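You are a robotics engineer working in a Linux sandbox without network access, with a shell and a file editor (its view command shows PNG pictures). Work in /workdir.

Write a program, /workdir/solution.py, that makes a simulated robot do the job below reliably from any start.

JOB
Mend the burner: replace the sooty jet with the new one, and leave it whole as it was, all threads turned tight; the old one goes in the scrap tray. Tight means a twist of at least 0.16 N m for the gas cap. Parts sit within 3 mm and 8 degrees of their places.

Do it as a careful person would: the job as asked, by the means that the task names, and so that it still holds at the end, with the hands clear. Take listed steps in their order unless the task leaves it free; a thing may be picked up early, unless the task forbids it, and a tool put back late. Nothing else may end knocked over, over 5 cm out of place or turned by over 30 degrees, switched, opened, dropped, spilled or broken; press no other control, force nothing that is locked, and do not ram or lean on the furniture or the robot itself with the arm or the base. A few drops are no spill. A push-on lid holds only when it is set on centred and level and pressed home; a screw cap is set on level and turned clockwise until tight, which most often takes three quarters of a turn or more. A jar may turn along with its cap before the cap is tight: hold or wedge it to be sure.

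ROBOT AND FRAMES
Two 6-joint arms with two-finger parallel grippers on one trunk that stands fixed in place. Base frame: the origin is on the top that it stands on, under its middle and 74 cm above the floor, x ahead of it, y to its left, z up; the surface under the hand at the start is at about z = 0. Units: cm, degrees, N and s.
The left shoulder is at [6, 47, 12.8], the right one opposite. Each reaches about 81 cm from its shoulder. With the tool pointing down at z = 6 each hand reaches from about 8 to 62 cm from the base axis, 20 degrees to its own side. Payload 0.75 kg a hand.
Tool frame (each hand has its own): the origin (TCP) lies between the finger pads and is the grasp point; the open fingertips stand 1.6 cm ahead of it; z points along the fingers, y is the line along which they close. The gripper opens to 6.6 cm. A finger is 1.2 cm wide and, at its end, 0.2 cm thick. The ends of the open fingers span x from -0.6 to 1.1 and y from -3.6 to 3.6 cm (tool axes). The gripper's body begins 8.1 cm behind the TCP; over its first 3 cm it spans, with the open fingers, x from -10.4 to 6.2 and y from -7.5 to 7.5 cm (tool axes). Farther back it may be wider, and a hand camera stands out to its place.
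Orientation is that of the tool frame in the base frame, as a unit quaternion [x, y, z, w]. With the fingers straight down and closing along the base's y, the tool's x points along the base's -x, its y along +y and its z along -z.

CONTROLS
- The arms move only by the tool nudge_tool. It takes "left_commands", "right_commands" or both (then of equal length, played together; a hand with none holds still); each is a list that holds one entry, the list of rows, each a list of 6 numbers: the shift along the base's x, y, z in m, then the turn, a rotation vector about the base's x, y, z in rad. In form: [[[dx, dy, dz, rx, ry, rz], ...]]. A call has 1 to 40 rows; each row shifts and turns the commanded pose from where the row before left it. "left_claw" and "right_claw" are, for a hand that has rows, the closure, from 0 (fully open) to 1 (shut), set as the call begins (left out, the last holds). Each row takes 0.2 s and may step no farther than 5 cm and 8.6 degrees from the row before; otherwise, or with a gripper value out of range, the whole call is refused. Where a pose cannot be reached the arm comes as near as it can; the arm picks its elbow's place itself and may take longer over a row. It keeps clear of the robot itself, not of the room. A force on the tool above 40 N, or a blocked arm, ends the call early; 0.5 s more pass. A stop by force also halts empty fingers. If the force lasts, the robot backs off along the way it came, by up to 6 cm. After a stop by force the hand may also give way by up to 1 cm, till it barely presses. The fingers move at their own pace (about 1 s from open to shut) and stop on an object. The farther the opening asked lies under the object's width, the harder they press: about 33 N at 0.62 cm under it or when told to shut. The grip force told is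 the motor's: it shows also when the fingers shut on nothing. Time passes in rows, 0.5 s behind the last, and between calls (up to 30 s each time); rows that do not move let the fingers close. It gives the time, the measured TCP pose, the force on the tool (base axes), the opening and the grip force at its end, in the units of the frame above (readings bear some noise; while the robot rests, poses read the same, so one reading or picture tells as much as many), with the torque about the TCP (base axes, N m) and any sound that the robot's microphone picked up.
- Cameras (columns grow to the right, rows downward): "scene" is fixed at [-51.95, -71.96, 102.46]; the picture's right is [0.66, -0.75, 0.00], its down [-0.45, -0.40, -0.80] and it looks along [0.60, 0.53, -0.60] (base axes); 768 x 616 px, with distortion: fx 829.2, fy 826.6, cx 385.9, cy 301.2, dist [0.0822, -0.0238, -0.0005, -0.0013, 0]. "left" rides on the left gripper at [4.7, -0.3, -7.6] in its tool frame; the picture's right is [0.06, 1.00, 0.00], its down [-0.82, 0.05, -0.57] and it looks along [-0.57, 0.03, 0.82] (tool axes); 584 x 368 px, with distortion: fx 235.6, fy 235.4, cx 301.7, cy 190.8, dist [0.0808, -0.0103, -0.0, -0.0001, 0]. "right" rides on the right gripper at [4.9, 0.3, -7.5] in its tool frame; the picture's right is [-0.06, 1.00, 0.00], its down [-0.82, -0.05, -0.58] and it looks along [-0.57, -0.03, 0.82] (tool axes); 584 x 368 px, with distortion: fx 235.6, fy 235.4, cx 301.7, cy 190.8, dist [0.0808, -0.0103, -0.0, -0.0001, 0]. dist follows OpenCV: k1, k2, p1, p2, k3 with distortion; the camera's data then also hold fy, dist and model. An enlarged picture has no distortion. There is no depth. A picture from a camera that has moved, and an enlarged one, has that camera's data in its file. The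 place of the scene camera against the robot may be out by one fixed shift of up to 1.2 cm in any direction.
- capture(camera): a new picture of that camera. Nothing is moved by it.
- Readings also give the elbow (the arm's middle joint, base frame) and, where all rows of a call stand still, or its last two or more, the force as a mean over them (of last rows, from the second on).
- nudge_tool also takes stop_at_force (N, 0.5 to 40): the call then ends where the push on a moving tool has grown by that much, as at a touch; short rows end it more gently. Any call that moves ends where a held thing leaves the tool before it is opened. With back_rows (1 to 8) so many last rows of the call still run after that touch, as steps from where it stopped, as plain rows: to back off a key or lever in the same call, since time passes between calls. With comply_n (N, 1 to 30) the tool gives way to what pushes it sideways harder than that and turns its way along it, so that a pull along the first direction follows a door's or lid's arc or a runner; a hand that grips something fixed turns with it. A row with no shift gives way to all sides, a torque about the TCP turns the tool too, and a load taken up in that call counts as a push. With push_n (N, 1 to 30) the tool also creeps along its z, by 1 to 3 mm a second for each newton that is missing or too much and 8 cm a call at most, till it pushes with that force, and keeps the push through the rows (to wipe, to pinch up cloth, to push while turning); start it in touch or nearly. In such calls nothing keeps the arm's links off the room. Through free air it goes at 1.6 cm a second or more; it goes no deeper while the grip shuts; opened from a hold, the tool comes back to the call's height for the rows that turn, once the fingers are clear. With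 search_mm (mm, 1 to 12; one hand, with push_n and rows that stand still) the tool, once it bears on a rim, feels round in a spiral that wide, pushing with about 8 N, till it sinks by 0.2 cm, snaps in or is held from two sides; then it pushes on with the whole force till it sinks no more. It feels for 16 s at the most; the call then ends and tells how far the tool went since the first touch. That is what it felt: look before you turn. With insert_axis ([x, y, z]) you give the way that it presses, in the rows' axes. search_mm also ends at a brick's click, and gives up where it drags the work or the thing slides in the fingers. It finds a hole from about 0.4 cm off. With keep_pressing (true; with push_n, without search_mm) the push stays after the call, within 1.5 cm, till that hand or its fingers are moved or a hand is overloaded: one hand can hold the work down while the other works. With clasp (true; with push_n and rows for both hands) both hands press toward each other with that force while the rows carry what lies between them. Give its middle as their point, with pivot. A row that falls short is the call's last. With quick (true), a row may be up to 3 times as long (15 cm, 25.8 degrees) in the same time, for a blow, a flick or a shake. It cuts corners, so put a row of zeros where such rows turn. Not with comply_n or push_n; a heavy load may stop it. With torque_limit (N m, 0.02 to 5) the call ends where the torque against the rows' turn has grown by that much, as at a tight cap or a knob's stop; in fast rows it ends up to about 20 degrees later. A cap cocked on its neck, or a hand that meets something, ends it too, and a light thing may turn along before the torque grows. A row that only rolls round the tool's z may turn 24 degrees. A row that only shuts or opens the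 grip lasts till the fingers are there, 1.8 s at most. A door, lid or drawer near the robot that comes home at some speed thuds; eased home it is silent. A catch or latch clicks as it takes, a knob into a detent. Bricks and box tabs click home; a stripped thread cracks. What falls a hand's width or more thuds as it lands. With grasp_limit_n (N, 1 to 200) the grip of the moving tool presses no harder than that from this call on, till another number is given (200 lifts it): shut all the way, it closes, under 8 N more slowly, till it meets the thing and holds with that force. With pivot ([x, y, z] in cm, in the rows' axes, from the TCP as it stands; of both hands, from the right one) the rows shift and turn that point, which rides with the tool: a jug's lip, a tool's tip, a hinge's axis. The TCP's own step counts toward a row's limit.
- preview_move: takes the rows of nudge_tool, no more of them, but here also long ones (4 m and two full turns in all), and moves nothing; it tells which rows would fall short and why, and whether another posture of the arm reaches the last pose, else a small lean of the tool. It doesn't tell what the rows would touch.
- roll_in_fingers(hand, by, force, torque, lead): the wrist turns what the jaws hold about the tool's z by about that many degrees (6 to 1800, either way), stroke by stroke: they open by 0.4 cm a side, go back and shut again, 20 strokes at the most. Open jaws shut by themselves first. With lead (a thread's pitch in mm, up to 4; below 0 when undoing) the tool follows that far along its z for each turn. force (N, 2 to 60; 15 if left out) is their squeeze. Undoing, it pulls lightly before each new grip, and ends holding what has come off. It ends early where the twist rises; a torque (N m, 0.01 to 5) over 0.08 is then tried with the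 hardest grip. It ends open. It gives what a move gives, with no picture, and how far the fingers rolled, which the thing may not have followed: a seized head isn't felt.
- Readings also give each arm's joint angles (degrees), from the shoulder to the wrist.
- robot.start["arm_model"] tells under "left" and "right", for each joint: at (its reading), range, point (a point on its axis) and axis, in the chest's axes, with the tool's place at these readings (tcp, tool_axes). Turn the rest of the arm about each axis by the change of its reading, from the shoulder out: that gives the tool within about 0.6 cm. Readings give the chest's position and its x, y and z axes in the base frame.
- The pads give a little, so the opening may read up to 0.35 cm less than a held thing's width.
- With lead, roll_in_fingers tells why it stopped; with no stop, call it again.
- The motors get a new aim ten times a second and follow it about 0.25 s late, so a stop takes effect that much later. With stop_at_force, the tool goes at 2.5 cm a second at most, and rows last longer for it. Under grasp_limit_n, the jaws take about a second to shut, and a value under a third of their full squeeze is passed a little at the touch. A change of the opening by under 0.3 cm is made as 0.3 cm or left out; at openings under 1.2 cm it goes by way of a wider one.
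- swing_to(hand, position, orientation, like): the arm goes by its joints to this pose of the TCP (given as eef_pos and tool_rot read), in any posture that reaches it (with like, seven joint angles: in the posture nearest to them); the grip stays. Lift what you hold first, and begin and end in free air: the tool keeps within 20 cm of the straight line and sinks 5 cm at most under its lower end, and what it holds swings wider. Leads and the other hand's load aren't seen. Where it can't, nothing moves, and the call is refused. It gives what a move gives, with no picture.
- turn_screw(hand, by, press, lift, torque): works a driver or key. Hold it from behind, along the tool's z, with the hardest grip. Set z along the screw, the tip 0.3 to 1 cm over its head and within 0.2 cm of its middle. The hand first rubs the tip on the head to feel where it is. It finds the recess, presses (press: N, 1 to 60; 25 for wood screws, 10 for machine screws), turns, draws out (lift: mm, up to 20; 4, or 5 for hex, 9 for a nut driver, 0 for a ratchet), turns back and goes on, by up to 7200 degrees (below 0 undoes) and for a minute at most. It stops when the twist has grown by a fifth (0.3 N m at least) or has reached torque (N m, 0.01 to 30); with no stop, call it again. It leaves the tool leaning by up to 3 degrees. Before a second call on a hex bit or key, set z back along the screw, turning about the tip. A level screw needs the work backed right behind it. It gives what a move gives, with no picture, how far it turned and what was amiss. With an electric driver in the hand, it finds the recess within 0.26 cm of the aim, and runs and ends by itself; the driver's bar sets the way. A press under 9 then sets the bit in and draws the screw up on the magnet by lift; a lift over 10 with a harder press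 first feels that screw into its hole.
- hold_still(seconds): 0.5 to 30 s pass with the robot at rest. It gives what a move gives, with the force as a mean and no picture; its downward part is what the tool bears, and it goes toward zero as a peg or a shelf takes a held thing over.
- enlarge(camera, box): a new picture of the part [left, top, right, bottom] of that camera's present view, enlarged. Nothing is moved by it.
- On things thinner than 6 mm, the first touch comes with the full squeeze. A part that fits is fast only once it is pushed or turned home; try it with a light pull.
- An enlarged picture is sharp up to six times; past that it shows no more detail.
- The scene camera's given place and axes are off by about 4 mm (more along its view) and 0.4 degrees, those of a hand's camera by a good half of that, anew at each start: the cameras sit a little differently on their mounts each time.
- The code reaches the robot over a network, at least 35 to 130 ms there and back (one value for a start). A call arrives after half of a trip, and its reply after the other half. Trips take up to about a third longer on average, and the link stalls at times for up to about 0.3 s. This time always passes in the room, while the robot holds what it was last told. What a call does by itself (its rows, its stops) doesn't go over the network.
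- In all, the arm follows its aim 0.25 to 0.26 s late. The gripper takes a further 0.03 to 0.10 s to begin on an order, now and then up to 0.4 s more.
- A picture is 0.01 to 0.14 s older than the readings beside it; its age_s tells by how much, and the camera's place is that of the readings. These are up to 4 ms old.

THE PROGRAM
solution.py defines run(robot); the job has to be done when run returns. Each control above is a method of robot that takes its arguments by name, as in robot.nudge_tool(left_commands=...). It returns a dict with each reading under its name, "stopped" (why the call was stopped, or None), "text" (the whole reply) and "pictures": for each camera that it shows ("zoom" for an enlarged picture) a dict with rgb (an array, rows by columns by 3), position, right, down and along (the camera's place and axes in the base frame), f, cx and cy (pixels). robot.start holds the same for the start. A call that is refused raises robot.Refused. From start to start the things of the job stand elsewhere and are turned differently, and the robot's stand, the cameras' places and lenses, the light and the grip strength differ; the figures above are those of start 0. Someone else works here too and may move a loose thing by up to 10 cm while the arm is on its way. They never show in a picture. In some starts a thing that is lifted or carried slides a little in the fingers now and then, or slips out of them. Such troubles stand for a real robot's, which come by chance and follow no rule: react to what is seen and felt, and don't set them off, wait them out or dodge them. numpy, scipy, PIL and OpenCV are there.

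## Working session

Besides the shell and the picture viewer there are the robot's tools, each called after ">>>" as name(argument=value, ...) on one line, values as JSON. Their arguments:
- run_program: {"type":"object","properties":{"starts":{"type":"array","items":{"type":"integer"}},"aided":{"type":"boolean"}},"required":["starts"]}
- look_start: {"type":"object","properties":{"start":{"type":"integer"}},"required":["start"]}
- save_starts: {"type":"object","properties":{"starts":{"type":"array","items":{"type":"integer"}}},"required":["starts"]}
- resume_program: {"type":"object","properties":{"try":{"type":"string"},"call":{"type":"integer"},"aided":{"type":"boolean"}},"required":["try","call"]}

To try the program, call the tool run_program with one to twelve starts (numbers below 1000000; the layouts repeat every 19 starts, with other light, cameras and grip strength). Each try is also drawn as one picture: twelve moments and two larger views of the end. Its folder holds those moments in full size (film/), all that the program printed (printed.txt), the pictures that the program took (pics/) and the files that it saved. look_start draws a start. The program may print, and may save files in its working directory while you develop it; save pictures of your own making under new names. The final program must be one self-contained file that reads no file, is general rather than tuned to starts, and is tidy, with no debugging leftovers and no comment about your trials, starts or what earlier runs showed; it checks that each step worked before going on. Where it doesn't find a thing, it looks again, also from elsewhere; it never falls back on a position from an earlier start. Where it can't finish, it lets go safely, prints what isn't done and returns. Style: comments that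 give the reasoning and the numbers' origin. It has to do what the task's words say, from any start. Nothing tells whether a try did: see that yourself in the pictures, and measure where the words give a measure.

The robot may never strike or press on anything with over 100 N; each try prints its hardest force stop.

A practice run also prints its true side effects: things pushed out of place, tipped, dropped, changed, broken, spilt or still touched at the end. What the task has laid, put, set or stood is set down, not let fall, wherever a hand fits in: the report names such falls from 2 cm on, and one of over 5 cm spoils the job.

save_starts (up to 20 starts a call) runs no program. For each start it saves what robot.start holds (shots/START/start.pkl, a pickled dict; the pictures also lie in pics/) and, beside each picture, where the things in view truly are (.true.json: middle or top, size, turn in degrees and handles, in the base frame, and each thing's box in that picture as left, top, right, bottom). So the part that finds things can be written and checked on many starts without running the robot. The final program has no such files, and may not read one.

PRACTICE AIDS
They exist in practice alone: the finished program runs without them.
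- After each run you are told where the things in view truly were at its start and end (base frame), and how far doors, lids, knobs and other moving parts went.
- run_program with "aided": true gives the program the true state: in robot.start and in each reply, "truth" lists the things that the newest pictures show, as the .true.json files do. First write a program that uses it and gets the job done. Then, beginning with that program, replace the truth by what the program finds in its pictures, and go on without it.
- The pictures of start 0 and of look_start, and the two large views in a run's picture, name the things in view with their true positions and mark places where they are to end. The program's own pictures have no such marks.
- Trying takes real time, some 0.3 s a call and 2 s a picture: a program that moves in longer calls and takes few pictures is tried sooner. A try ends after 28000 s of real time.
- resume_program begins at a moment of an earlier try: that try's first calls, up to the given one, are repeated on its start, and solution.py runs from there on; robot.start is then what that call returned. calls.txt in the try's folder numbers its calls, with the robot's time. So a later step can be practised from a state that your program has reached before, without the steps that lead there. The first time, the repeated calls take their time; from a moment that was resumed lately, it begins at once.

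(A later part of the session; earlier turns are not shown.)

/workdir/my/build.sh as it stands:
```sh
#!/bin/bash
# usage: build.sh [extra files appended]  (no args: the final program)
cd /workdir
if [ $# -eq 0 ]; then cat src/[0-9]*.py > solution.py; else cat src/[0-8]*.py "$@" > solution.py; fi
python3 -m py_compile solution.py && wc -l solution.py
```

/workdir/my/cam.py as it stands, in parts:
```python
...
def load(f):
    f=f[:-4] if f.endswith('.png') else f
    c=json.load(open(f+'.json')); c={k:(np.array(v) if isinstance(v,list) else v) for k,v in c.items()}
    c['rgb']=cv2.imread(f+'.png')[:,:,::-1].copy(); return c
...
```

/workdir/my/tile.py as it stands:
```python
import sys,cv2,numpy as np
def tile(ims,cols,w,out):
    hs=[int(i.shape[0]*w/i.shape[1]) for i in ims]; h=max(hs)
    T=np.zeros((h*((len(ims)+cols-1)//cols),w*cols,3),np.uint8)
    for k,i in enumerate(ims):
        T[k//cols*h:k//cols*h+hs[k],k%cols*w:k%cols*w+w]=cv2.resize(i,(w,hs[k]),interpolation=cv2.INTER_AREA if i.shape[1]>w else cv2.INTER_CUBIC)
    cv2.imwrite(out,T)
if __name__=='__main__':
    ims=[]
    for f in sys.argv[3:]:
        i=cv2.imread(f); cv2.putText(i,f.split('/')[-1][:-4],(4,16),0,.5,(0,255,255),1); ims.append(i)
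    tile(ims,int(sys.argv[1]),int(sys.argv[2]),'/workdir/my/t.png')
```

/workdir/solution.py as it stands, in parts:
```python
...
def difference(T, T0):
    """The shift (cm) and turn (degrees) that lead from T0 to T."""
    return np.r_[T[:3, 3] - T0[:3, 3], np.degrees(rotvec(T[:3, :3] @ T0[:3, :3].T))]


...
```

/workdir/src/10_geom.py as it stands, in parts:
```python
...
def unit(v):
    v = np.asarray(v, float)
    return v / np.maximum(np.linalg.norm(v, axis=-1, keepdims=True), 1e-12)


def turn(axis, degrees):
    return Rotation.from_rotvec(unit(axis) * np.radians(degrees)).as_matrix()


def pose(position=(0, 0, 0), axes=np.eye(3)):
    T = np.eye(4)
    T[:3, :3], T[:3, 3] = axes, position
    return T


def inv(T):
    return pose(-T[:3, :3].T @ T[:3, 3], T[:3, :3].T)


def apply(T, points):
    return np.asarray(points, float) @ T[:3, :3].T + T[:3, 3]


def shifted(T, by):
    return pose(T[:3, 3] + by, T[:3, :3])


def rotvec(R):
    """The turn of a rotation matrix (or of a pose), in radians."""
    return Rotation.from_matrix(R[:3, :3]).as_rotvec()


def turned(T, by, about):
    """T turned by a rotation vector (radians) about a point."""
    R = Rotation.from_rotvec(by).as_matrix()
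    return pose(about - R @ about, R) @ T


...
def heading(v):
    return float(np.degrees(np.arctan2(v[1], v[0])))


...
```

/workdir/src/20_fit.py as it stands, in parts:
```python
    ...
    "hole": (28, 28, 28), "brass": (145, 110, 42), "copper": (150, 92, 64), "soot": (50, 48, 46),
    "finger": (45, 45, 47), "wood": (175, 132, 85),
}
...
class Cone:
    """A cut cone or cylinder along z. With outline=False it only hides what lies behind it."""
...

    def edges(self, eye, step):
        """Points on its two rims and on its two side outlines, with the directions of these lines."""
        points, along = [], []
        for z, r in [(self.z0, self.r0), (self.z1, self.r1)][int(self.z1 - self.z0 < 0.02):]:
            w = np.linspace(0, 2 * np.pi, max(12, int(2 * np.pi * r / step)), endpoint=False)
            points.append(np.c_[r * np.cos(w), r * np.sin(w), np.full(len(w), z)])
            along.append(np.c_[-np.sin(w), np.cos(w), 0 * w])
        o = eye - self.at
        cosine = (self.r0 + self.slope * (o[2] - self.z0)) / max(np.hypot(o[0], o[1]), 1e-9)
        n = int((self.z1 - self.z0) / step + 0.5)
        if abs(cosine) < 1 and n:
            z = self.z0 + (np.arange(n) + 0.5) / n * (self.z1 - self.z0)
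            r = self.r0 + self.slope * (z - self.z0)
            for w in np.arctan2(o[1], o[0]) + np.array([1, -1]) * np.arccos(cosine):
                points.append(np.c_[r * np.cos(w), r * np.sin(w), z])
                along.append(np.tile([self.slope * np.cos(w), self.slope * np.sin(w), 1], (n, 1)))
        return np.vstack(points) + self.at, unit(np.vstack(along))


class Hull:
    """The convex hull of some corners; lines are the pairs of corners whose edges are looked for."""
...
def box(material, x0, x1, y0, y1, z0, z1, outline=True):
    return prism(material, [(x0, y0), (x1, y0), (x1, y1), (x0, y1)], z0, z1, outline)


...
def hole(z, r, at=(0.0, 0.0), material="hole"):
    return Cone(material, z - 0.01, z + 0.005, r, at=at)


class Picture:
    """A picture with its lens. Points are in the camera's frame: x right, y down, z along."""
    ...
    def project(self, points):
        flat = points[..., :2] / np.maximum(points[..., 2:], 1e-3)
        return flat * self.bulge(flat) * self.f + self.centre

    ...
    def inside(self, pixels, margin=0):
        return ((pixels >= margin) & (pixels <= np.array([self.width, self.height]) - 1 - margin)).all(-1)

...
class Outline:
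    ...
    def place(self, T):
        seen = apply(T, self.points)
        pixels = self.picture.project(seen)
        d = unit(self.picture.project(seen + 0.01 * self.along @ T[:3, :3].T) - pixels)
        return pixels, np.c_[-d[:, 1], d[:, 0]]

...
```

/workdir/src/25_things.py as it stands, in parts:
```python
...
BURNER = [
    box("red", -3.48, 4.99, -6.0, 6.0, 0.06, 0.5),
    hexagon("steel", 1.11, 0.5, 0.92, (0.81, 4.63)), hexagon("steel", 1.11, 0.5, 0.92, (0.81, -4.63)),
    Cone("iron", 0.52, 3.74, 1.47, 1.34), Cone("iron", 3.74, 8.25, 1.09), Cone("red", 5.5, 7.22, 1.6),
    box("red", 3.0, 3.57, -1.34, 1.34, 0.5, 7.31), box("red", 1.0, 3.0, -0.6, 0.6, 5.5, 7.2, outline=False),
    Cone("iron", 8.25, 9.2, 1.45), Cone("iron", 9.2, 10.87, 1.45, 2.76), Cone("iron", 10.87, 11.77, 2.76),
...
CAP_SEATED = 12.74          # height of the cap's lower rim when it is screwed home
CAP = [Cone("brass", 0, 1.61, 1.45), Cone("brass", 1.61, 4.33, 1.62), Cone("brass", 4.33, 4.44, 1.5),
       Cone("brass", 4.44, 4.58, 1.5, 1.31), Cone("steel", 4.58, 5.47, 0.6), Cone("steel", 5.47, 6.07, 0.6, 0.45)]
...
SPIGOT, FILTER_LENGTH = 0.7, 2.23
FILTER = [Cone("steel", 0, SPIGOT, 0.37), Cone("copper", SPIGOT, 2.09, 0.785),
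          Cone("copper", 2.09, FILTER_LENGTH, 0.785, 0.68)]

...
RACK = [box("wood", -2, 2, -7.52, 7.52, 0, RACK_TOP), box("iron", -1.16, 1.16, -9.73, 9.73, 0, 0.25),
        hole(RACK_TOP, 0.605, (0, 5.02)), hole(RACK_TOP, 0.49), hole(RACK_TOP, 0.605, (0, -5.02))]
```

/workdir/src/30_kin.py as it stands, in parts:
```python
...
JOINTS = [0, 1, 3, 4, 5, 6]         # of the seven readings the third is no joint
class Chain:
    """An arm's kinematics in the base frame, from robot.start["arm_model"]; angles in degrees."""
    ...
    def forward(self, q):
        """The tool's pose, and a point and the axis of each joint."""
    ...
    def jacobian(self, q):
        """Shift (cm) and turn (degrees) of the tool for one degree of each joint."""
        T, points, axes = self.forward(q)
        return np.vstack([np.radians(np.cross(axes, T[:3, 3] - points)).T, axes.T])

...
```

```bash
cd /workdir; export OMP_NUM_THREADS=1; cat > my/t4.py <<'E'
exec(open('my/dev.py').read())
log,am=pickle.load(open(sys.argv[1]+'/log.pkl','rb')); ch=Chain(am['right'],np.array([0,0,12.8]))
np.set_printoptions(precision=2,linewidth=250)
for j in range(6):
    L=[l for l in log if l['tag']==j]
    q=np.array([l['right_joint angles'] for l in L])[:,JOINTS]; c=np.array([l['cmd'] for l in L])
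    print(j,'cmd',(c[:,j]-c[-1,j])); print('   q',q[:,j]-c[-1,j])
    P=np.array([l['right_eef_pos'] for l in L]); J=ch.jacobian(c[-1])[:3,j]
    if j<5: print('  qp',(P-ch.forward(c[-1])[0][:3,3])@J/(J@J))
E
python3 my/t4.py runs/011_start6
```

```text
0 cmd [ 0.1  0.2  0.3  0.4  0.5  0.6  0.7  0.8  0.7  0.6  0.5  0.4  0.3  0.2  0.1  0.  -0.1 -0.2 -0.3 -0.4 -0.5 -0.6 -0.5 -0.4 -0.3 -0.2 -0.1  0.   0.1  0.2  0.3  0.4  0.5  0.6  0.6  0.6  0. ]
   q [-0.26  0.04  0.14  0.34  0.54  0.54  0.64  0.84  0.84  0.84  0.84  0.74  0.64  0.34  0.34  0.24  0.24  0.14  0.04 -0.16 -0.26 -0.46 -0.46 -0.46 -0.46 -0.36 -0.26  0.04  0.14  0.34  0.34  0.44  0.44  0.54  0.54  0.54  0.24]
  qp [-0.11  0.16  0.27  0.35  0.5   0.5   0.69  0.8   0.81  0.82  0.81  0.7   0.55  0.35  0.34  0.27  0.27  0.15  0.1  -0.11 -0.11 -0.38 -0.4  -0.4  -0.37 -0.29 -0.21  0.05  0.13  0.25  0.26  0.43  0.43  0.52  0.55  0.55  0.34]
1 cmd [ 0.1  0.2  0.3  0.4  0.5  0.6  0.7  0.8  0.7  0.6  0.5  0.4  0.3  0.2  0.1  0.  -0.1 -0.2 -0.3 -0.4 -0.5 -0.6 -0.5 -0.4 -0.3 -0.2 -0.1  0.   0.1  0.2  0.3  0.4  0.5  0.6  0.6  0.6  0. ]
   q [-0.23 -0.23 -0.13 -0.03 -0.03  0.27  0.27  0.27  0.37  0.37  0.37  0.37  0.37  0.37  0.37  0.37  0.37  0.37  0.37  0.27  0.27  0.27  0.27  0.27  0.27  0.27  0.27  0.27  0.27  0.27  0.27  0.27  0.27  0.27  0.27  0.27  0.27]
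  qp [0.02 0.02 0.13 0.18 0.19 0.56 0.58 0.58 0.6  0.61 0.61 0.61 0.61 0.61 0.61 0.62 0.6  0.62 0.62 0.6  0.58 0.55 0.54 0.52 0.52 0.53 0.55 0.57 0.57 0.58 0.58 0.58 0.58 0.58 0.6  0.6  0.62]
2 cmd [ 0.15  0.3   0.45  0.6   0.75  0.9   1.05  1.2   1.05  0.9   0.75  0.6   0.45  0.3   0.15  0.   -0.15 -0.3  -0.45 -0.6  -0.75 -0.9  -0.75 -0.6  -0.45 -0.3  -0.15  0.    0.15  0.3   0.45  0.6   0.75  0.9   0.9   0.9   0.  ]
   q [ 0.45  0.45  0.45  0.45  0.85  1.15  1.35  1.35  1.45  1.35  1.35  1.35  1.25  1.15  0.95  0.95  0.65  0.45  0.35  0.35  0.05  0.05 -0.05 -0.05 -0.05  0.25  0.35  0.45  0.45  0.45  0.55  0.75  0.85  0.95  0.95  1.05  0.85]
  qp [ 0.5   0.51  0.53  0.57  0.89  1.26  1.39  1.45  1.52  1.53  1.48  1.46  1.34  1.29  1.08  1.02  0.75  0.55  0.46  0.42  0.2   0.15  0.03  0.   -0.02  0.23  0.31  0.4   0.42  0.47  0.5   0.76  0.85  0.98  1.04  1.08  0.88]
3 cmd [ 0.25  0.5   0.75  1.    1.25  1.5   1.75  2.    1.75  1.5   1.25  1.    0.75  0.5   0.25 -0.   -0.25 -0.5  -0.75 -1.   -1.25 -1.5  -1.25 -1.   -0.75 -0.5  -0.25 -0.    0.25  0.5   0.75  1.    1.25  1.5   1.5   1.5   0.  ]
   q [-0.1  0.4  0.4  0.8  1.2  1.2  1.6  1.6  1.6  1.6  1.6  1.1  1.1  0.5  0.5  0.5 -0.  -0.  -0.5 -0.5 -1.2 -1.2 -1.2 -1.2 -0.9 -0.6 -0.4 -0.2  0.1  0.3  0.6  0.9  1.1  1.1  1.1  1.1  0.1]
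  qp [ 0.38  0.75  0.75  1.14  1.51  1.53  2.    2.02  1.96  1.82  1.68  1.25  1.07  0.51  0.49  0.39  0.02  0.   -0.49 -0.46 -0.79 -0.96 -1.   -1.   -0.71 -0.45 -0.24  0.01  0.19  0.55  0.86  1.15  1.41  1.47  1.51  1.53  0.43]
4 cmd [ 0.25  0.5   0.75  1.    1.25  1.5   1.75  2.    1.75  1.5   1.25  1.    0.75  0.5   0.25  0.   -0.25 -0.5  -0.75 -1.   -1.25 -1.5  -1.25 -1.   -0.75 -0.5  -0.25  0.    0.25  0.5   0.75  1.    1.25  1.5   1.5   1.5   0.  ]
   q [-0.17  0.13  0.13  0.13  0.63  1.13  1.33  1.43  1.43  1.43  1.13  1.13  0.93  0.73  0.33  0.03 -0.07 -0.37 -0.47 -0.77 -1.27 -1.27 -1.27 -1.27 -0.97 -0.97 -0.97 -0.67 -0.17 -0.07  0.13  0.43  0.73  1.13  1.13  1.13 -0.07]
  qp [ 0.44  0.62  0.66  0.76  1.24  1.73  2.09  2.1   2.12  2.1   1.79  1.77  1.5   1.32  0.85  0.61  0.55  0.25  0.05 -0.17 -0.68 -0.7  -0.72 -0.72 -0.39 -0.37 -0.35 -0.13  0.44  0.51  0.7   0.99  1.35  1.65  1.69  1.69  0.54]
5 cmd [ 0.4  0.8  1.2  1.6  2.   2.4  2.8  3.2  2.8  2.4  2.   1.6  1.2  0.8  0.4  0.  -0.4 -0.8 -1.2 -1.6 -2.  -2.4 -2.  -1.6 -1.2 -0.8 -0.4  0.   0.4  0.8  1.2  1.6  2.   2.4  2.4  2.4  0. ]
   q [ 0.49  0.49  0.89  1.29  1.79  2.29  2.79  3.29  3.09  3.09  2.39  2.39  1.49  1.09  0.69  0.09 -0.31 -0.41 -0.71 -1.11 -1.51 -2.01 -2.01 -1.51 -1.51 -1.01 -0.71 -0.51  0.49  0.49  0.79  1.29  1.79  2.19  2.39  2.39  0.49]
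```

```bash
cd /workdir; ls runs/009_start12/pics | grep png | tr '\n' ' '; P=runs/009_start12/pics; python3 my/tile.py 2 800 $P/11[3-9]*.png
```

```text
099_zoom.png 100_scene.png 104_zoom.png 111_right.png 112_zoom.png 113_zoom.png 115_zoom.png 122_right.png 123_zoom.png 125_zoom.png 126_zoom.png 129_zoom.png 139_right.png 140_zoom.png 141_zoom.png 143_right.png 144_zoom.png 
```

View /workdir/my/t.png

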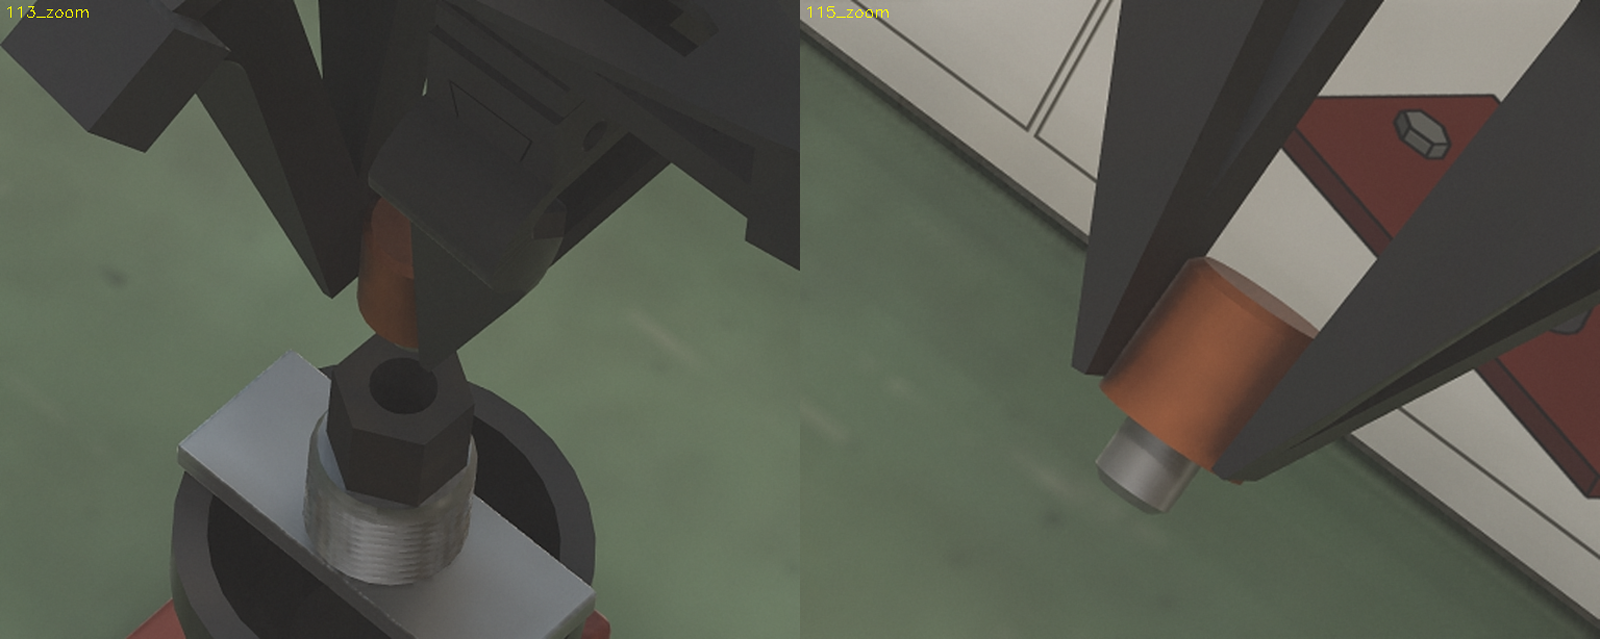

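```bash
cd /workdir; export OMP_NUM_THREADS=1; python3 - <<'E'
import json,glob,pickle,numpy as np
for s in range(19):
    d={}
    for f in glob.glob(f'shots/{s}/pics/*.true.json'):
        j=json.load(open(f))
        for t in (j if isinstance(j,list) else j.get('things',j.get('truth',[]))): d[t['name']]=t
    if s==0:
        for k,t in d.items(): print({a:b for a,b in t.items() if a!='box'})
    st=pickle.load(open(f'shots/{s}/start.pkl','rb'))
    print(s,' | '.join(f"{k[:7]} {(t.get('centre') or t.get('top'))[:2]} {t.get('turn',t.get('yaw',''))}" for k,t in sorted(d.items()) if 'cap' not in k and 'filter' not in k and 'sooty' not in k), 'L',np.round(st['left_eef_pos']),'R',np.round(st['right_eef_pos']))
E
python3 my/tile.py 4 480 $(for s in 0 1 2 4 8 10 11 12 13 15 16 18; do cp shots/$s/pics/000_scene.png /tmp/s$s.png; echo /tmp/s$s.png; done)
```

```text
{'name': 'new jet', 'centre': [24.2, -4.5, 1.0], 'size': [1.6, 1.8, 5.0], 'yaw': 98.0, 'tilt': 71, 'foot_top_z': [-0.6, 2.6]}
{'name': 'gas cap', 'centre': [27.0, 2.0, 15.8], 'size': [3.2, 3.2, 6.1], 'yaw': -90.0, 'tilt': 0, 'foot_top_z': [12.7, 18.8]}
{'name': 'scrap tray', 'centre': [27.0, 38.0, 1.4], 'size': [13.0, 10.0, 2.8], 'yaw': -90.0, 'tilt': 0, 'foot_top_z': [0.0, 2.8]}
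{'name': 'leaflet', 'centre': [52.1, 1.7, 13.3], 'size': [42.0, 19.3, 26.5], 'yaw': -92.0, 'tilt': 0, 'foot_top_z': [0.0, 26.5]}
0 leaflet [52.1, 1.7] -92.0 | new jet [24.2, -4.5] 98.0 | scrap t [27.0, 38.0] -90.0 L [30. 19. 34.] R [ 30. -47.  33.]
1 leaflet [63.1, 10.3] -96.0 | new jet [44.5, -18.5] -82.0 | scrap t [27.0, 38.0] -90.0 L [30. 19. 36.] R [ 30. -47.  33.]
2 leaflet [56.8, 1.5] -77.0 | new jet [25.0, -37.4] 81.0 | scrap t [22.0, 28.0] -90.0 L [30. 47. 34.] R [ 28. -21.  34.]
3 ball va [63.2, -52.0]  | new jet [16.7, -12.5] 83.0 | scrap t [22.0, 38.0] -90.0 L [27. 23. 34.] R [ 30. -47.  33.]
4 leaflet [57.2, -23.5] -81.0 | new jet [27.9, -34.2] 101.0 | scrap t [22.0, 23.0] -90.0 L [30. 47. 34.] R [ 28. -36.  34.]
5 new jet [20.7, -24.9] 25.0 | scrap t [22.0, 23.0] -90.0 L [30. 47. 34.] R [ 30. -35.  34.]
6 leaflet [58.7, -0.1] -70.0 | new jet [10.7, -13.2] -139.0 | scrap t [27.0, 38.0] -90.0 L [30. 20. 34.] R [ 30. -47.  33.]
7 leaflet [50.3, -7.2] -80.0 | new jet [23.8, -16.6] -12.0 | scrap t [22.0, 33.0] -90.0 L [27. 10. 34.] R [ 27. -10.  34.]
8 new jet [13.1, -28.0] -112.0 | scrap t [27.0, 38.0] -90.0 L [26. 12. 34.] R [ 30. -47.  33.]
9 leaflet [52.9, -1.4] -100.0 | new jet [34.0, -14.3] -148.0 | scrap t [27.0, 33.0] -90.0 L [31. 18. 34.] R [ 26. -13.  34.]
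10 new jet [38.5, 4.4] -57.0 | scrap t [27.0, 38.0] -90.0 L [28. 21. 34.] R [ 30. -47.  33.]
11 new jet [16.9, 0.9] 80.0 | scrap t [27.0, 38.0] -90.0 L [30. 29. 34.] R [ 30. -47.  33.]
12 leaflet [52.6, -16.8] -91.0 | new jet [9.3, -15.1] 160.0 | scrap t [22.0, 23.0] -90.0 L [30. 47. 34.] R [ 27. -23.  34.]
13 ball va [63.2, -57.0]  | leaflet [49.3, -6.4] -107.0 | new jet [15.6, -13.1] 36.0 | scrap t [22.0, 33.0] -90.0 L [27. 12. 34.] R [ 30. -47.  33.]
14 leaflet [59.4, -14.1] -81.0 | new jet [14.3, -26.1] -65.0 | scrap t [22.0, 33.0] -90.0 L [26. 12. 34.] R [ 27. -12.  34.]
15 leaflet [51.8, -21.8] -102.0 | new jet [12.3, -28.3] -144.0 | scrap t [22.0, 23.0] -90.0 L [30. 47. 34.] R [ 33. -42.  34.]
16 leaflet [61.4, -6.3] -98.0 | new jet [34.3, -9.0] -150.0 | scrap t [22.0, 28.0] -90.0 L [27. 11. 34.] R [ 31. -18.  34.]
17 new jet [32.5, -28.0] 160.0 | scrap t [27.0, 28.0] -90.0 L [30. 47. 34.] R [ 25. -14.  34.]
18 leaflet [50.0, -0.2] -76.0 | new jet [11.6, -27.2] -87.0 | scrap t [22.0, 38.0] -90.0 L [30. 18. 34.] R [27. -9. 34.]
```

View /workdir/my/t.png

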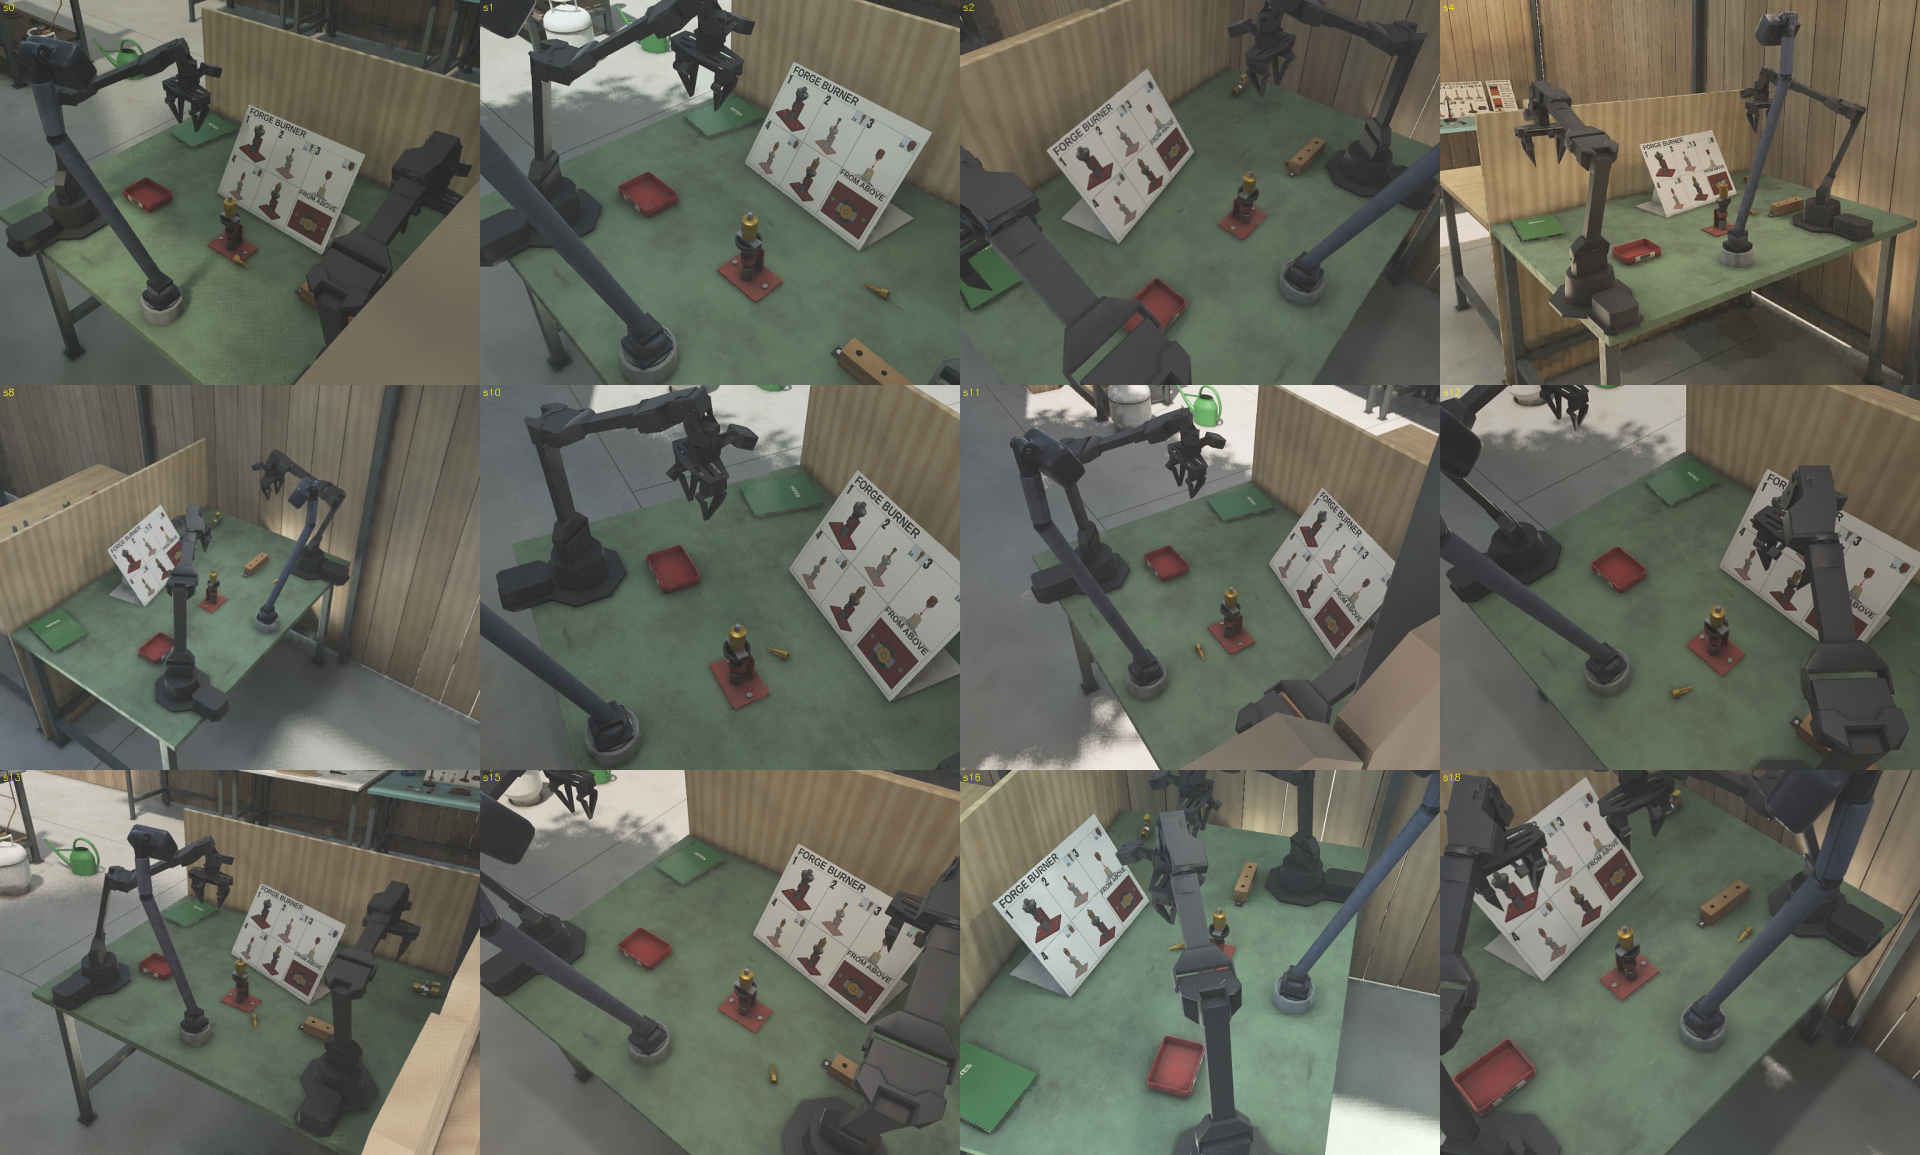

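```bash
cd /workdir; export OMP_NUM_THREADS=1
python3 - <<'E'
import re
s=open('/workdir/src/20_fit.py').read()
s=s.replace('''    def edges(self, eye, step):
        """Points on its two rims''','''    def gap(self, points):
        """How far points are from it, taking it at its widest; below 0 inside."""
        out = np.hypot(points[..., 0] - self.at[0], points[..., 1] - self.at[1]) - max(self.r0, self.r1)
        up = np.maximum(self.z0 - points[..., 2], points[..., 2] - self.z1)
        return np.hypot(np.maximum(out, 0), np.maximum(up, 0)) + np.minimum(np.maximum(out, up), 0)

    def edges(self, eye, step):
        """Points on its two rims''')
s=s.replace('''    def edges(self, eye, step):
        points, along = [], []
        for i, j in self.lines:''','''    def gap(self, points):
        """How far points are from it at least; below 0 inside."""
        return (points @ self.planes[:, :3].T + self.planes[:, 3]).max(-1)

    def edges(self, eye, step):
        points, along = [], []
        for i, j in self.lines:''')
s=s.replace('''"finger": (45, 45, 47), "wood": (175, 132, 85),''','''"finger": (45, 45, 47), "wood": (175, 132, 85), "paper": (190, 188, 182),''')
open('/workdir/src/20_fit.py','w').write(s)
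s=open('/workdir/src/25_things.py').read()
s=s.replace('''FILTER = [Cone("steel", 0, SPIGOT, 0.37), Cone("copper", SPIGOT, 2.09, 0.785),
          Cone("copper", 2.09, FILTER_LENGTH, 0.785, 0.68)]''','''FILTER = [Cone("steel", 0, 0.08, 0.32, 0.4), Cone("steel", 0.08, SPIGOT, 0.4), Cone("copper", SPIGOT, 2.09, 0.785),
          Cone("copper", 2.09, FILTER_LENGTH, 0.785, 0.68)]''')
s=s.rstrip('\n')+'''

TRAY_FLOOR = 0.4
TRAY = [box("red", -5, 5, -6.5, 6.5, 0, TRAY_FLOOR)] + [
    box("red", *sides, 0, 2.8) for sides in ((-5, -4.6, -6.5, 6.5), (4.6, 5, -6.5, 6.5),
                                             (-5, 5, -6.5, -6.1), (-5, 5, 6.1, 6.5))]

# The leaflet stands like a tent, with its print towards -x.
LEAFLET = [Hull("paper", [(x, y, z) for y in (-21, 21) for x, z in ((-9.65, 0), (0, 26.5), (9.65, 0))])]


def fingers(opening):
    """The two fingers in the tool's frame. Only the edges of their tips are looked for."""
    def section(z, x0, x1, y0, y1):
        return [(x1, y0, z), (x0, y0, z), (x0, y1, z), (x1, y1, z)]

    tip, root = section(1.6, -0.07, 0.93, -0.01, 0.15), section(-1, -1.01, 1.43, 0.25, 1.35)
    back = section(-5, -2.46, 2.5, 0.66, 3.3)
    return [Hull("finger", (np.array(corners) + Y * opening / 2) * (1, side, 1), lines) for side in (1, -1)
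            for corners, lines in ((tip + root, [(0, 1), (1, 5), (0, 3), (3, 7)]), (root + back, ()))]


'''
open('/workdir/src/25_things.py','w').write(s)
E
cat > src/30_kin.py <<'E'
# ------------------------------------------------------------------------------------------------
# Moving. A posture is six angles: waist, shoulder, elbow, forearm roll, wrist pitch and tool roll.
# The elbow is always up and the wrist always bent the same way, so a tool pose has one posture
# and a straight line between two postures never passes the wrist's singular place.
# ------------------------------------------------------------------------------------------------
def euler(axes, degrees):
    degrees = np.asarray(degrees, float)
    R = Rotation.from_euler(axes, degrees.reshape(-1, len(axes)), degrees=True).as_matrix()
    return R.reshape(*degrees.shape[:-1], 3, 3)


class Chain:
    """An arm's kinematics in the base frame, for one posture or for an array of them."""
    STRAIGHT = turn(Y, 90)      # the tool's axes in the forearm's, with the wrist straight

    def __init__(self, model, chest):
        joints = [0, 1, 3, 4, 5, 6]         # of the seven readings the third is no joint
        self.range = np.array(model["range"], float)[joints]
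        self.range[4, 0] = 10
        _, self.shoulder, elbow, _, wrist, _ = np.array(model["point"])[joints] + chest
        links = np.diff([self.shoulder, elbow, wrist, model["tcp"] + chest], axis=0)
        self.upper, self.fore, self.hand = np.linalg.norm(links, axis=1)
        # How steeply the upper arm rises when the shoulder reads 0; the forearm then stands upright.
        ahead = np.cross(model["axis"][1], Z)
        self.rise = heading((links[0] @ ahead, links[0][2])) + model["at"][1]

    def links(self, q):
        """The elbow, the wrist and the tool's pose."""
        q = np.asarray(q, float)
        upper = euler("ZY", np.stack([q[..., 0], q[..., 1] - self.rise], -1))
        fore = euler("ZY", np.stack([q[..., 0], q[..., 1] + q[..., 2] - 90], -1))
        elbow = self.shoulder + self.upper * upper[..., 0]
        wrist = elbow + self.fore * fore[..., 0]
        T = np.tile(np.eye(4), (*q.shape[:-1], 1, 1))
        T[..., :3, :3] = fore @ euler("XYX", q[..., 3:]) @ self.STRAIGHT
        T[..., :3, 3] = wrist + self.hand * T[..., :3, 2]
        return elbow, wrist, T

    def forward(self, q):
        return self.links(q)[2]

    def solve(self, T):
        """The posture for a tool pose. Out of reach it is stretched, and slack() is below 0."""
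        x, y, z = np.moveaxis(T[..., :3, 3] - self.hand * T[..., :3, 2] - self.shoulder, -1, 0)
        cosine = (x * x + y * y + z * z - self.upper ** 2 - self.fore ** 2) / (2 * self.upper * self.fore)
        bend = np.arccos(np.clip(cosine, -1, 1))
        rise = np.arctan2(z, np.hypot(x, y)) + np.arctan2(self.fore * np.sin(bend),
                                                          self.upper + self.fore * np.cos(bend))
        waist, rise, bend = np.degrees([np.arctan2(y, x), rise, bend])
        fore = euler("ZY", np.stack([waist, bend - rise], -1))
        wrist = Rotation.from_matrix((fore.swapaxes(-1, -2) @ T[..., :3, :3] @ self.STRAIGHT.T).reshape(-1, 3, 3))
        return np.concatenate([np.stack([waist, self.rise - rise, bend + 90 - self.rise], -1),
                               wrist.as_euler("XYX", degrees=True).reshape(*waist.shape, 3)], -1)

    def slack(self, q):
        """Degrees to the nearest joint stop, to a nearly straight wrist or to a nearly straight elbow."""
        ends = np.minimum(q - self.range[:, 0], self.range[:, 1] - q).min(-1)
        return np.minimum(ends, q[..., 2] - (90 - self.rise) - 12)

    def balls(self, q, hand):
        """Centres and radii of balls that cover the arm; hand holds the balls that ride on the tool."""
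        elbow, wrist, T = self.links(q)
        riding = hand[:, :3] @ T[..., :3, :3].swapaxes(-1, -2) + T[..., None, :3, 3]
        share = np.linspace(0, 1, 7)[:, None]
        upper = self.shoulder + share[3:] * (elbow - self.shoulder)[..., None, :]
        fore = elbow[..., None, :] + share[1:] * (wrist - elbow)[..., None, :]
        return np.concatenate([riding, upper, fore], -2), np.r_[hand[:, 3], [6.0] * 4, [5.0] * 6]


def hand_balls(opening):
    """x, y, z and radius of balls on the tool. The radii hold a margin for the error of the
    readings, which grows from nothing at the fingertips to about 1 cm at the gripper's body."""
    finger = [(x, opening / 2 + y, z, r) for x, y, z, r in (
        (-0.5, 0.1, 1.5, 0.1), (0.2, 0.1, 1.5, 0.1), (0.85, 0.1, 1.5, 0.1), (-0.4, 0.3, 0.5, 0.3),
        (0.85, 0.3, 0.5, 0.3), (-0.4, 0.75, -0.8, 0.7), (0.9, 0.75, -0.8, 0.7), (-0.7, 1.3, -2.8, 1.3),
        (1.0, 1.3, -2.8, 1.3), (-1.0, 1.8, -5.2, 2.1), (1.1, 1.8, -5.2, 2.1), (-1.0, 2.0, -7.5, 2.4),
        (1.1, 2.0, -7.5, 2.4))]
    rail = [(x, y, -9.8, 2.6) for x in (-1.5, 1.5) for y in (-5.9, -3, 0, 3, 5.9)]
    motor = [(0, 0, z, 4.2) for z in (-13, -16.5)]
    cameras = [(5.0, 0, -8.2, 2.4), (3, 0, -10.5, 2.2), (-8.8, 0, -11.6, 3.7), (-5, 0, -13, 3.0)]
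    return np.array(finger + [(x, -y, z, r) for x, y, z, r in finger] + rail + motor + cameras)


def gaps(centres, radii, scene):
    """How far each ball is from the bench and from a list of (pieces, pose)."""
    gap = centres[..., 2]
    for pieces, T in scene:
        local = apply(inv(T), centres)
        gap = np.min([gap] + [piece.gap(local) for piece in pieces], axis=0)
    return gap - radii


def difference(T, T0):
    """The shift (cm) and turn (degrees) that lead from T0 to T."""
    return np.r_[T[:3, 3] - T0[:3, 3], np.degrees(rotvec(T[:3, :3] @ T0[:3, :3].T))]


def between(T0, T, share):
    d = share * difference(T, T0)
    return shifted(turned(T0, np.radians(d[3:]), T0[:3, 3]), d[:3])


def paced(poses, cm, degrees):
    """Poses along a finely sampled path, one a row, no farther apart than cm and degrees, with a
    soft start and end."""
    steps = np.array([difference(b, a) for a, b in zip(poses, poses[1:])])
    rows = np.maximum(np.linalg.norm(steps[:, :3], axis=1) / cm, np.linalg.norm(steps[:, 3:], axis=1) / degrees)
    done = np.r_[0, np.cumsum(rows + 1e-9)]
    n = int(np.ceil(done[-1] + 1.2))
    speed = np.minimum(1, 0.4 * np.minimum(np.arange(n) + 1, n - np.arange(n)))
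    at = np.interp(np.cumsum(speed) / speed.sum() * done[-1], done, np.arange(len(poses)))
    return [between(poses[k], poses[k + 1], a - k) for a in at for k in [min(int(a), len(poses) - 2)]]


def route(start, end, clearance, ranges):
    """Postures that lead from start to end, or None. clearance gives the least gap for each of an
    array of postures. The way keeps 3 cm clear, and less only near an end that is itself closer."""
    ends = np.array([start, end])
    at_ends = clearance(ends)
    weights = np.array([0.7, 0.7, 0.6, 0.3, 0.35, 0.15])     # cm at the hand for one degree

    def apart(a, b):
        return np.linalg.norm((a - b) * weights, axis=-1)

    def free(q):
        wanted = np.minimum(3.0, (at_ends - 0.2 + 0.1 * apart(q[:, None], ends)).min(1))
        return clearance(q) >= wanted

    def line(a, b):
        return np.linspace(a, b, 2 + int(apart(a, b) / 1.5))

    if free(line(start, end)).all():
        return line(start, end)
    rng = np.random.default_rng(0)
    # Two trees grow from the ends through random postures, the nearest ones first, till they meet.
    trees = [(start, None)], [(end, None)]
    for spread in (10, 20, 35, 50):
        tries = start + rng.random((80, 1)) * (end - start) + rng.normal(0, spread, (80, 6))
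        tries = np.clip(tries, ranges[:, 0] + 5, ranges[:, 1] - 5)
        tries = tries[free(tries)]
        for q in tries[np.argsort(apart(tries, start) + apart(tries, end))]:
            links = []
            for tree in trees:
                nearest = sorted(tree[1:], key=lambda node: apart(node[0], q))[:2]
                parent = next((node for node in tree[:1] + nearest if free(line(node[0], q)).all()), None)
                if parent:
                    tree.append((q, parent))
                    links.append(tree[-1])
            if len(links) == 2:
                halves = [[], []]
                for half, node in zip(halves, links):
                    while node:
                        half.append(node[0])
                        node = node[1]
                corners = halves[0][::-1] + halves[1][1:]
                return np.vstack([line(a, b) for a, b in zip(corners, corners[1:])])
    return None


E
cat > my/t6.py <<'E'
exec(open('/workdir/my/dev.py').read())
import time
for s in (0,7,18):
    st=pickle.load(open(f'shots/{s}/start.pkl','rb'))
    for h in ('left','right'):
        ch=Chain(st['arm_model'][h],np.array(st['chest position']))
        T=pose(st[h+'_eef_pos'],Rotation.from_quat(st[h+'_tool_rot']).as_matrix())
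        q=ch.solve(T); print(h,q,st[h+'_joint angles'],difference(ch.forward(q),T).round(3),ch.rise,ch.upper,ch.fore,ch.hand,ch.slack(q))
log,am=pickle.load(open('runs/011_start6/log.pkl','rb')); l=log[-1]
ch=Chain(am['right'],np.array([0,0,12.8])); print(ch.solve(pose(l['right_eef_pos'],Rotation.from_quat(l['right_tool_rot']).as_matrix())),l['right_joint angles'])
scene=[(BURNER,pose([27,2,0])),(RACK,pose([27,-31,0])),(LEAFLET,pose([52,2,0]))]
hb=hand_balls(6.6); cl=lambda q:gaps(*ch.balls(q,hb),scene).min(-1)
D=np.diag([-1.,1,-1]); a=ch.solve(pose([15,2,4],D)); b=ch.solve(pose([34,-12,4],D)); print(a,b,cl(np.array([a,b])))
t=time.time(); r=route(a,b,cl,ch.range); print(time.time()-t,len(r),cl(r).round(1)); P=paced(ch.forward(r),3.5,7.5); print(len(P),np.array([p[:3,3] for p in P]))
E
python3 my/t6.py
```

```text
left [-49.405   6.356  60.051   0.041 114.164 -49.389] [49.4, 6.3, 0.0, 60.1, 0.0, 114.1, 49.3] [-0.  0.  0.  0.  0. -0.] 78.7838385529326 30.59001471068623 30.00141829980709 19.980783267930203 11.836169179752332
right [ -0.047 -19.331  90.815  -0.001 108.859  -0.276] [0.0, -19.2, 0.0, 90.7, 0.0, 108.9, -0.2] [-0.  0.  0.  0.  0. -0.] 78.76559833646999 30.58809735828628 30.000549994958426 19.970493233768664 17.140943553825252
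left [-59.957  22.013  36.941  -0.08  121.614 -59.999] [60.0, 22.3, 0.0, 36.5, 0.0, 121.9, 60.0] [ 0. -0. -0. -0. -0. -0.] 78.7859050462042 30.589836547454773 30.000109999798337 19.971171723261506 4.3856225304001555
right [ 60.115  24.094  33.5     0.133 123.132  60.072] [60.1, 23.8, 0.0, 33.9, 0.1, 122.9, 60.1] [-0.  0.  0. -0.  0. -0.] 78.78391977691783 30.589084654497263 30.00037499765628 19.97132694639993 2.868288739524715
left [-49.749   9.247  56.312   0.038 115.013 -49.618] [49.7, 9.2, 0.0, 56.2, 0.0, 115.1, 49.6] [ 0. -0.  0. -0. -0.  0.] 78.76958272079264 30.591953190340753 29.995808040457927 19.971064067795695 10.98657447270665
right [ 60.293  26.216  29.838  -0.103 124.557  60.235] [60.3, 26.5, 0.0, 29.3, 0.0, 124.9, 60.2] [ 0.  0.  0.  0. -0. -0.] 78.77667052584266 30.58631556758675 30.004869604782492 19.98151395665504 1.443176508199187
[ 42.521  -6.03  102.883   0.132  83.465   2.373] [42.6, -6.1, 0.0, 102.9, 0.1, 83.5, 2.4]
[79.592 33.923 76.36   0.    69.716 79.592] [51.34  24.933 91.863  0.    63.204 51.34 ] [-0.97   1.215]
0.0489804744720459 24 [-1.  -0.9 -0.2  0.7  1.7  2.   1.4  1.6  1.6  1.2  1.4  1.5  2.   2.9  2.9  1.9  1.   0.8  1.4  1.3  1.4  1.6  1.7  1.2]
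13 [[ 15.957   2.036   4.947]
 [ 17.862   2.01    6.852]
 [ 20.214   1.799   9.253]
 [ 22.516   1.384  11.675]
 [ 24.753   0.777  14.117]
 [ 26.91   -0.017  16.578]
 [ 28.684  -1.251  16.612]
 [ 30.033  -2.943  14.033]
 [ 31.24   -4.824  11.515]
 [ 32.287  -6.891   9.072]
 [ 33.177  -9.117   6.708]
 [ 33.748 -11.021   4.891]
 [ 34.    -12.      4.   ]]
```

```bash
cd /workdir; export OMP_NUM_THREADS=1; sed -i 's/upper = self.shoulder + share\[3:\]/upper = self.shoulder + share[4:]/; s/\[6.0\] \* 4, \[5.0\] \* 6/[6.0] * 3, [5.0] * 6/' src/30_kin.py
cat > my/e2.py <<'E'
import pickle
class A0:
    def __init__(s,robot,h):
        s.robot,s.h=robot,h; s.ch=Chain(robot.start['arm_model'][h],np.array(robot.start['chest position'])); s.note(robot.start); s.aim=s.read
    def note(s,r): s.r=r; s.read=pose(r[s.h+'_eef_pos'],Rotation.from_quat(r[s.h+'_tool_rot']).as_matrix())
    def play(s,poses,still=0,**k):
        P=[s.aim]+list(poses); rows=[[float(x) for x in np.r_[d[:3]/100,np.radians(d[3:])]] for d in (difference(b,a) for a,b in zip(P,P[1:]))]+[[0.]*6]*still
        for i in range(0,len(rows),40):
            s.note(s.robot.nudge_tool(**{s.h+'_commands':[rows[i:i+40]]},**k))
            if s.r['stopped']: print('STOP',s.r['stopped']); s.aim=s.read; return False
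        s.aim=P[-1]; return True
    def travel(s,T,scene):
        hb=hand_balls(6.6); cl=lambda q:gaps(*s.ch.balls(q,hb),scene).min(-1)
        r=route(s.ch.solve(s.aim),s.ch.solve(T),cl,s.ch.range)
        if r is None: print('no route'); return False
        return s.play(paced(s.ch.forward(r),3.5,7.5),still=1)
def truth(r,name):
    return next((t for t in r.get('truth',[]) if t['name']==name and 'centre' in t),None)
def run(robot):
    rng=np.random.default_rng(1); log=[]
    B=np.array(truth(robot.start,'scrap tray')['centre'])*[1,1,0]-[0,36,0]
    lf=truth(robot.start,'leaflet'); LF=pose([*lf['centre'][:2],0],turn(Z,lf['yaw']+90))
    scene=[(BURNER,pose(B)),(CAP,pose(B+Z*CAP_SEATED)),(RACK,pose(B-33*Y)),(TRAY,pose(B+36*Y)),(LEAFLET,LF),
       ([Cone('iron',0,40,5.5),Cone('iron',0,12,7.5,at=(6,47)),Cone('iron',0,12,7.5,at=(6,-47)),box('iron',62,70,-90,90,0,90),box('iron',-50,70,-90,-70,0,90)],pose())]
    arms={h:A0(robot,h) for h in ('left','right')}; D=np.diag([-1.,1,-1])
    home={h:pose([30,47*s,32],D) for h,s in (('left',1),('right',-1))}
    for h,a in arms.items(): a.travel(home[h],scene)
    for h,N in (('right',26),('left',10)):
        a=arms[h]; pic=Picture(robot.start['pictures'][h]); mount=inv(pose(robot.start[h+'_eef_pos'],Rotation.from_quat(robot.start[h+'_tool_rot']).as_matrix()))@pic.camera
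        def shoot(tag):
            r=robot.capture(camera=h); p=Picture(r['pictures'][h]); c=apply(inv(p.camera),B+9*Z); u,v=p.project(c); k=min(183,int(14*p.f[0]/c[2])); w=int(k*1.55)
            u=int(np.clip(u,w,584-w)); v=int(np.clip(v,k,368-k)); z=robot.enlarge(camera=h,box=[u-w,v-k,u+w,v+k])
            log.append(dict(h=h,tag=tag,aim=a.aim,r={k:v for k,v in r.items() if k.startswith(h)},move={k:v for k,v in a.r.items() if k.startswith(h)},pic=r['pictures'][h],zoom=z['pictures']['zoom']))
        z=robot.enlarge(camera=h,box=[190,100,410,240])
        C=[]; hb=hand_balls(6.6)
        while len(C)<N:
            az,el,d=rng.uniform(-180,180),rng.uniform(15,70),rng.uniform(20,32)
            e=turn(Z,az)@turn(Y,-el)@X; eye=B+9*Z+d*e; al=-e; ri=unit(np.cross(al,Z)); R=np.c_[ri,np.cross(al,ri),al]@turn(Z,rng.choice([0,180,180,90,-90])+rng.uniform(-30,30))@turn(X,-20)
            T=pose(eye,R)@inv(mount); q=a.ch.solve(T)
            if a.ch.slack(q)>8 and gaps(*a.ch.balls(q,hb),scene).min()>3.5: C.append((T,q))
        q=a.ch.solve(a.aim); order=[]
        while C:
            T,q=C.pop(int(np.argmin([np.abs(c[1]-q).max() for c in C]))); order.append(T)
            if a.travel(T,scene): shoot('v')
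            if len(order) in (5,):
                z=robot.enlarge(camera=h,box=[190,100,410,240]); log[-1]['fing']=z['pictures']['zoom']
            if len(order) in (8,20) and h=='right':
                for sg in (1,-1):
                    a.play([a.ch.forward(q+sg*np.array([2,-2,2,3,3,3]))],still=1); a.play([T],still=1); shoot(('b',sg))
        a.travel(home[h],scene)
    pickle.dump((log,robot.start['arm_model'],B,{h:robot.start['pictures'][h] for h in arms},{k:v for k,v in robot.start.items() if 'eef' in k or 'rot' in k}),open('log.pkl','wb'))
E
my/build.sh my/e2.py
```

```text
621 solution.py
```

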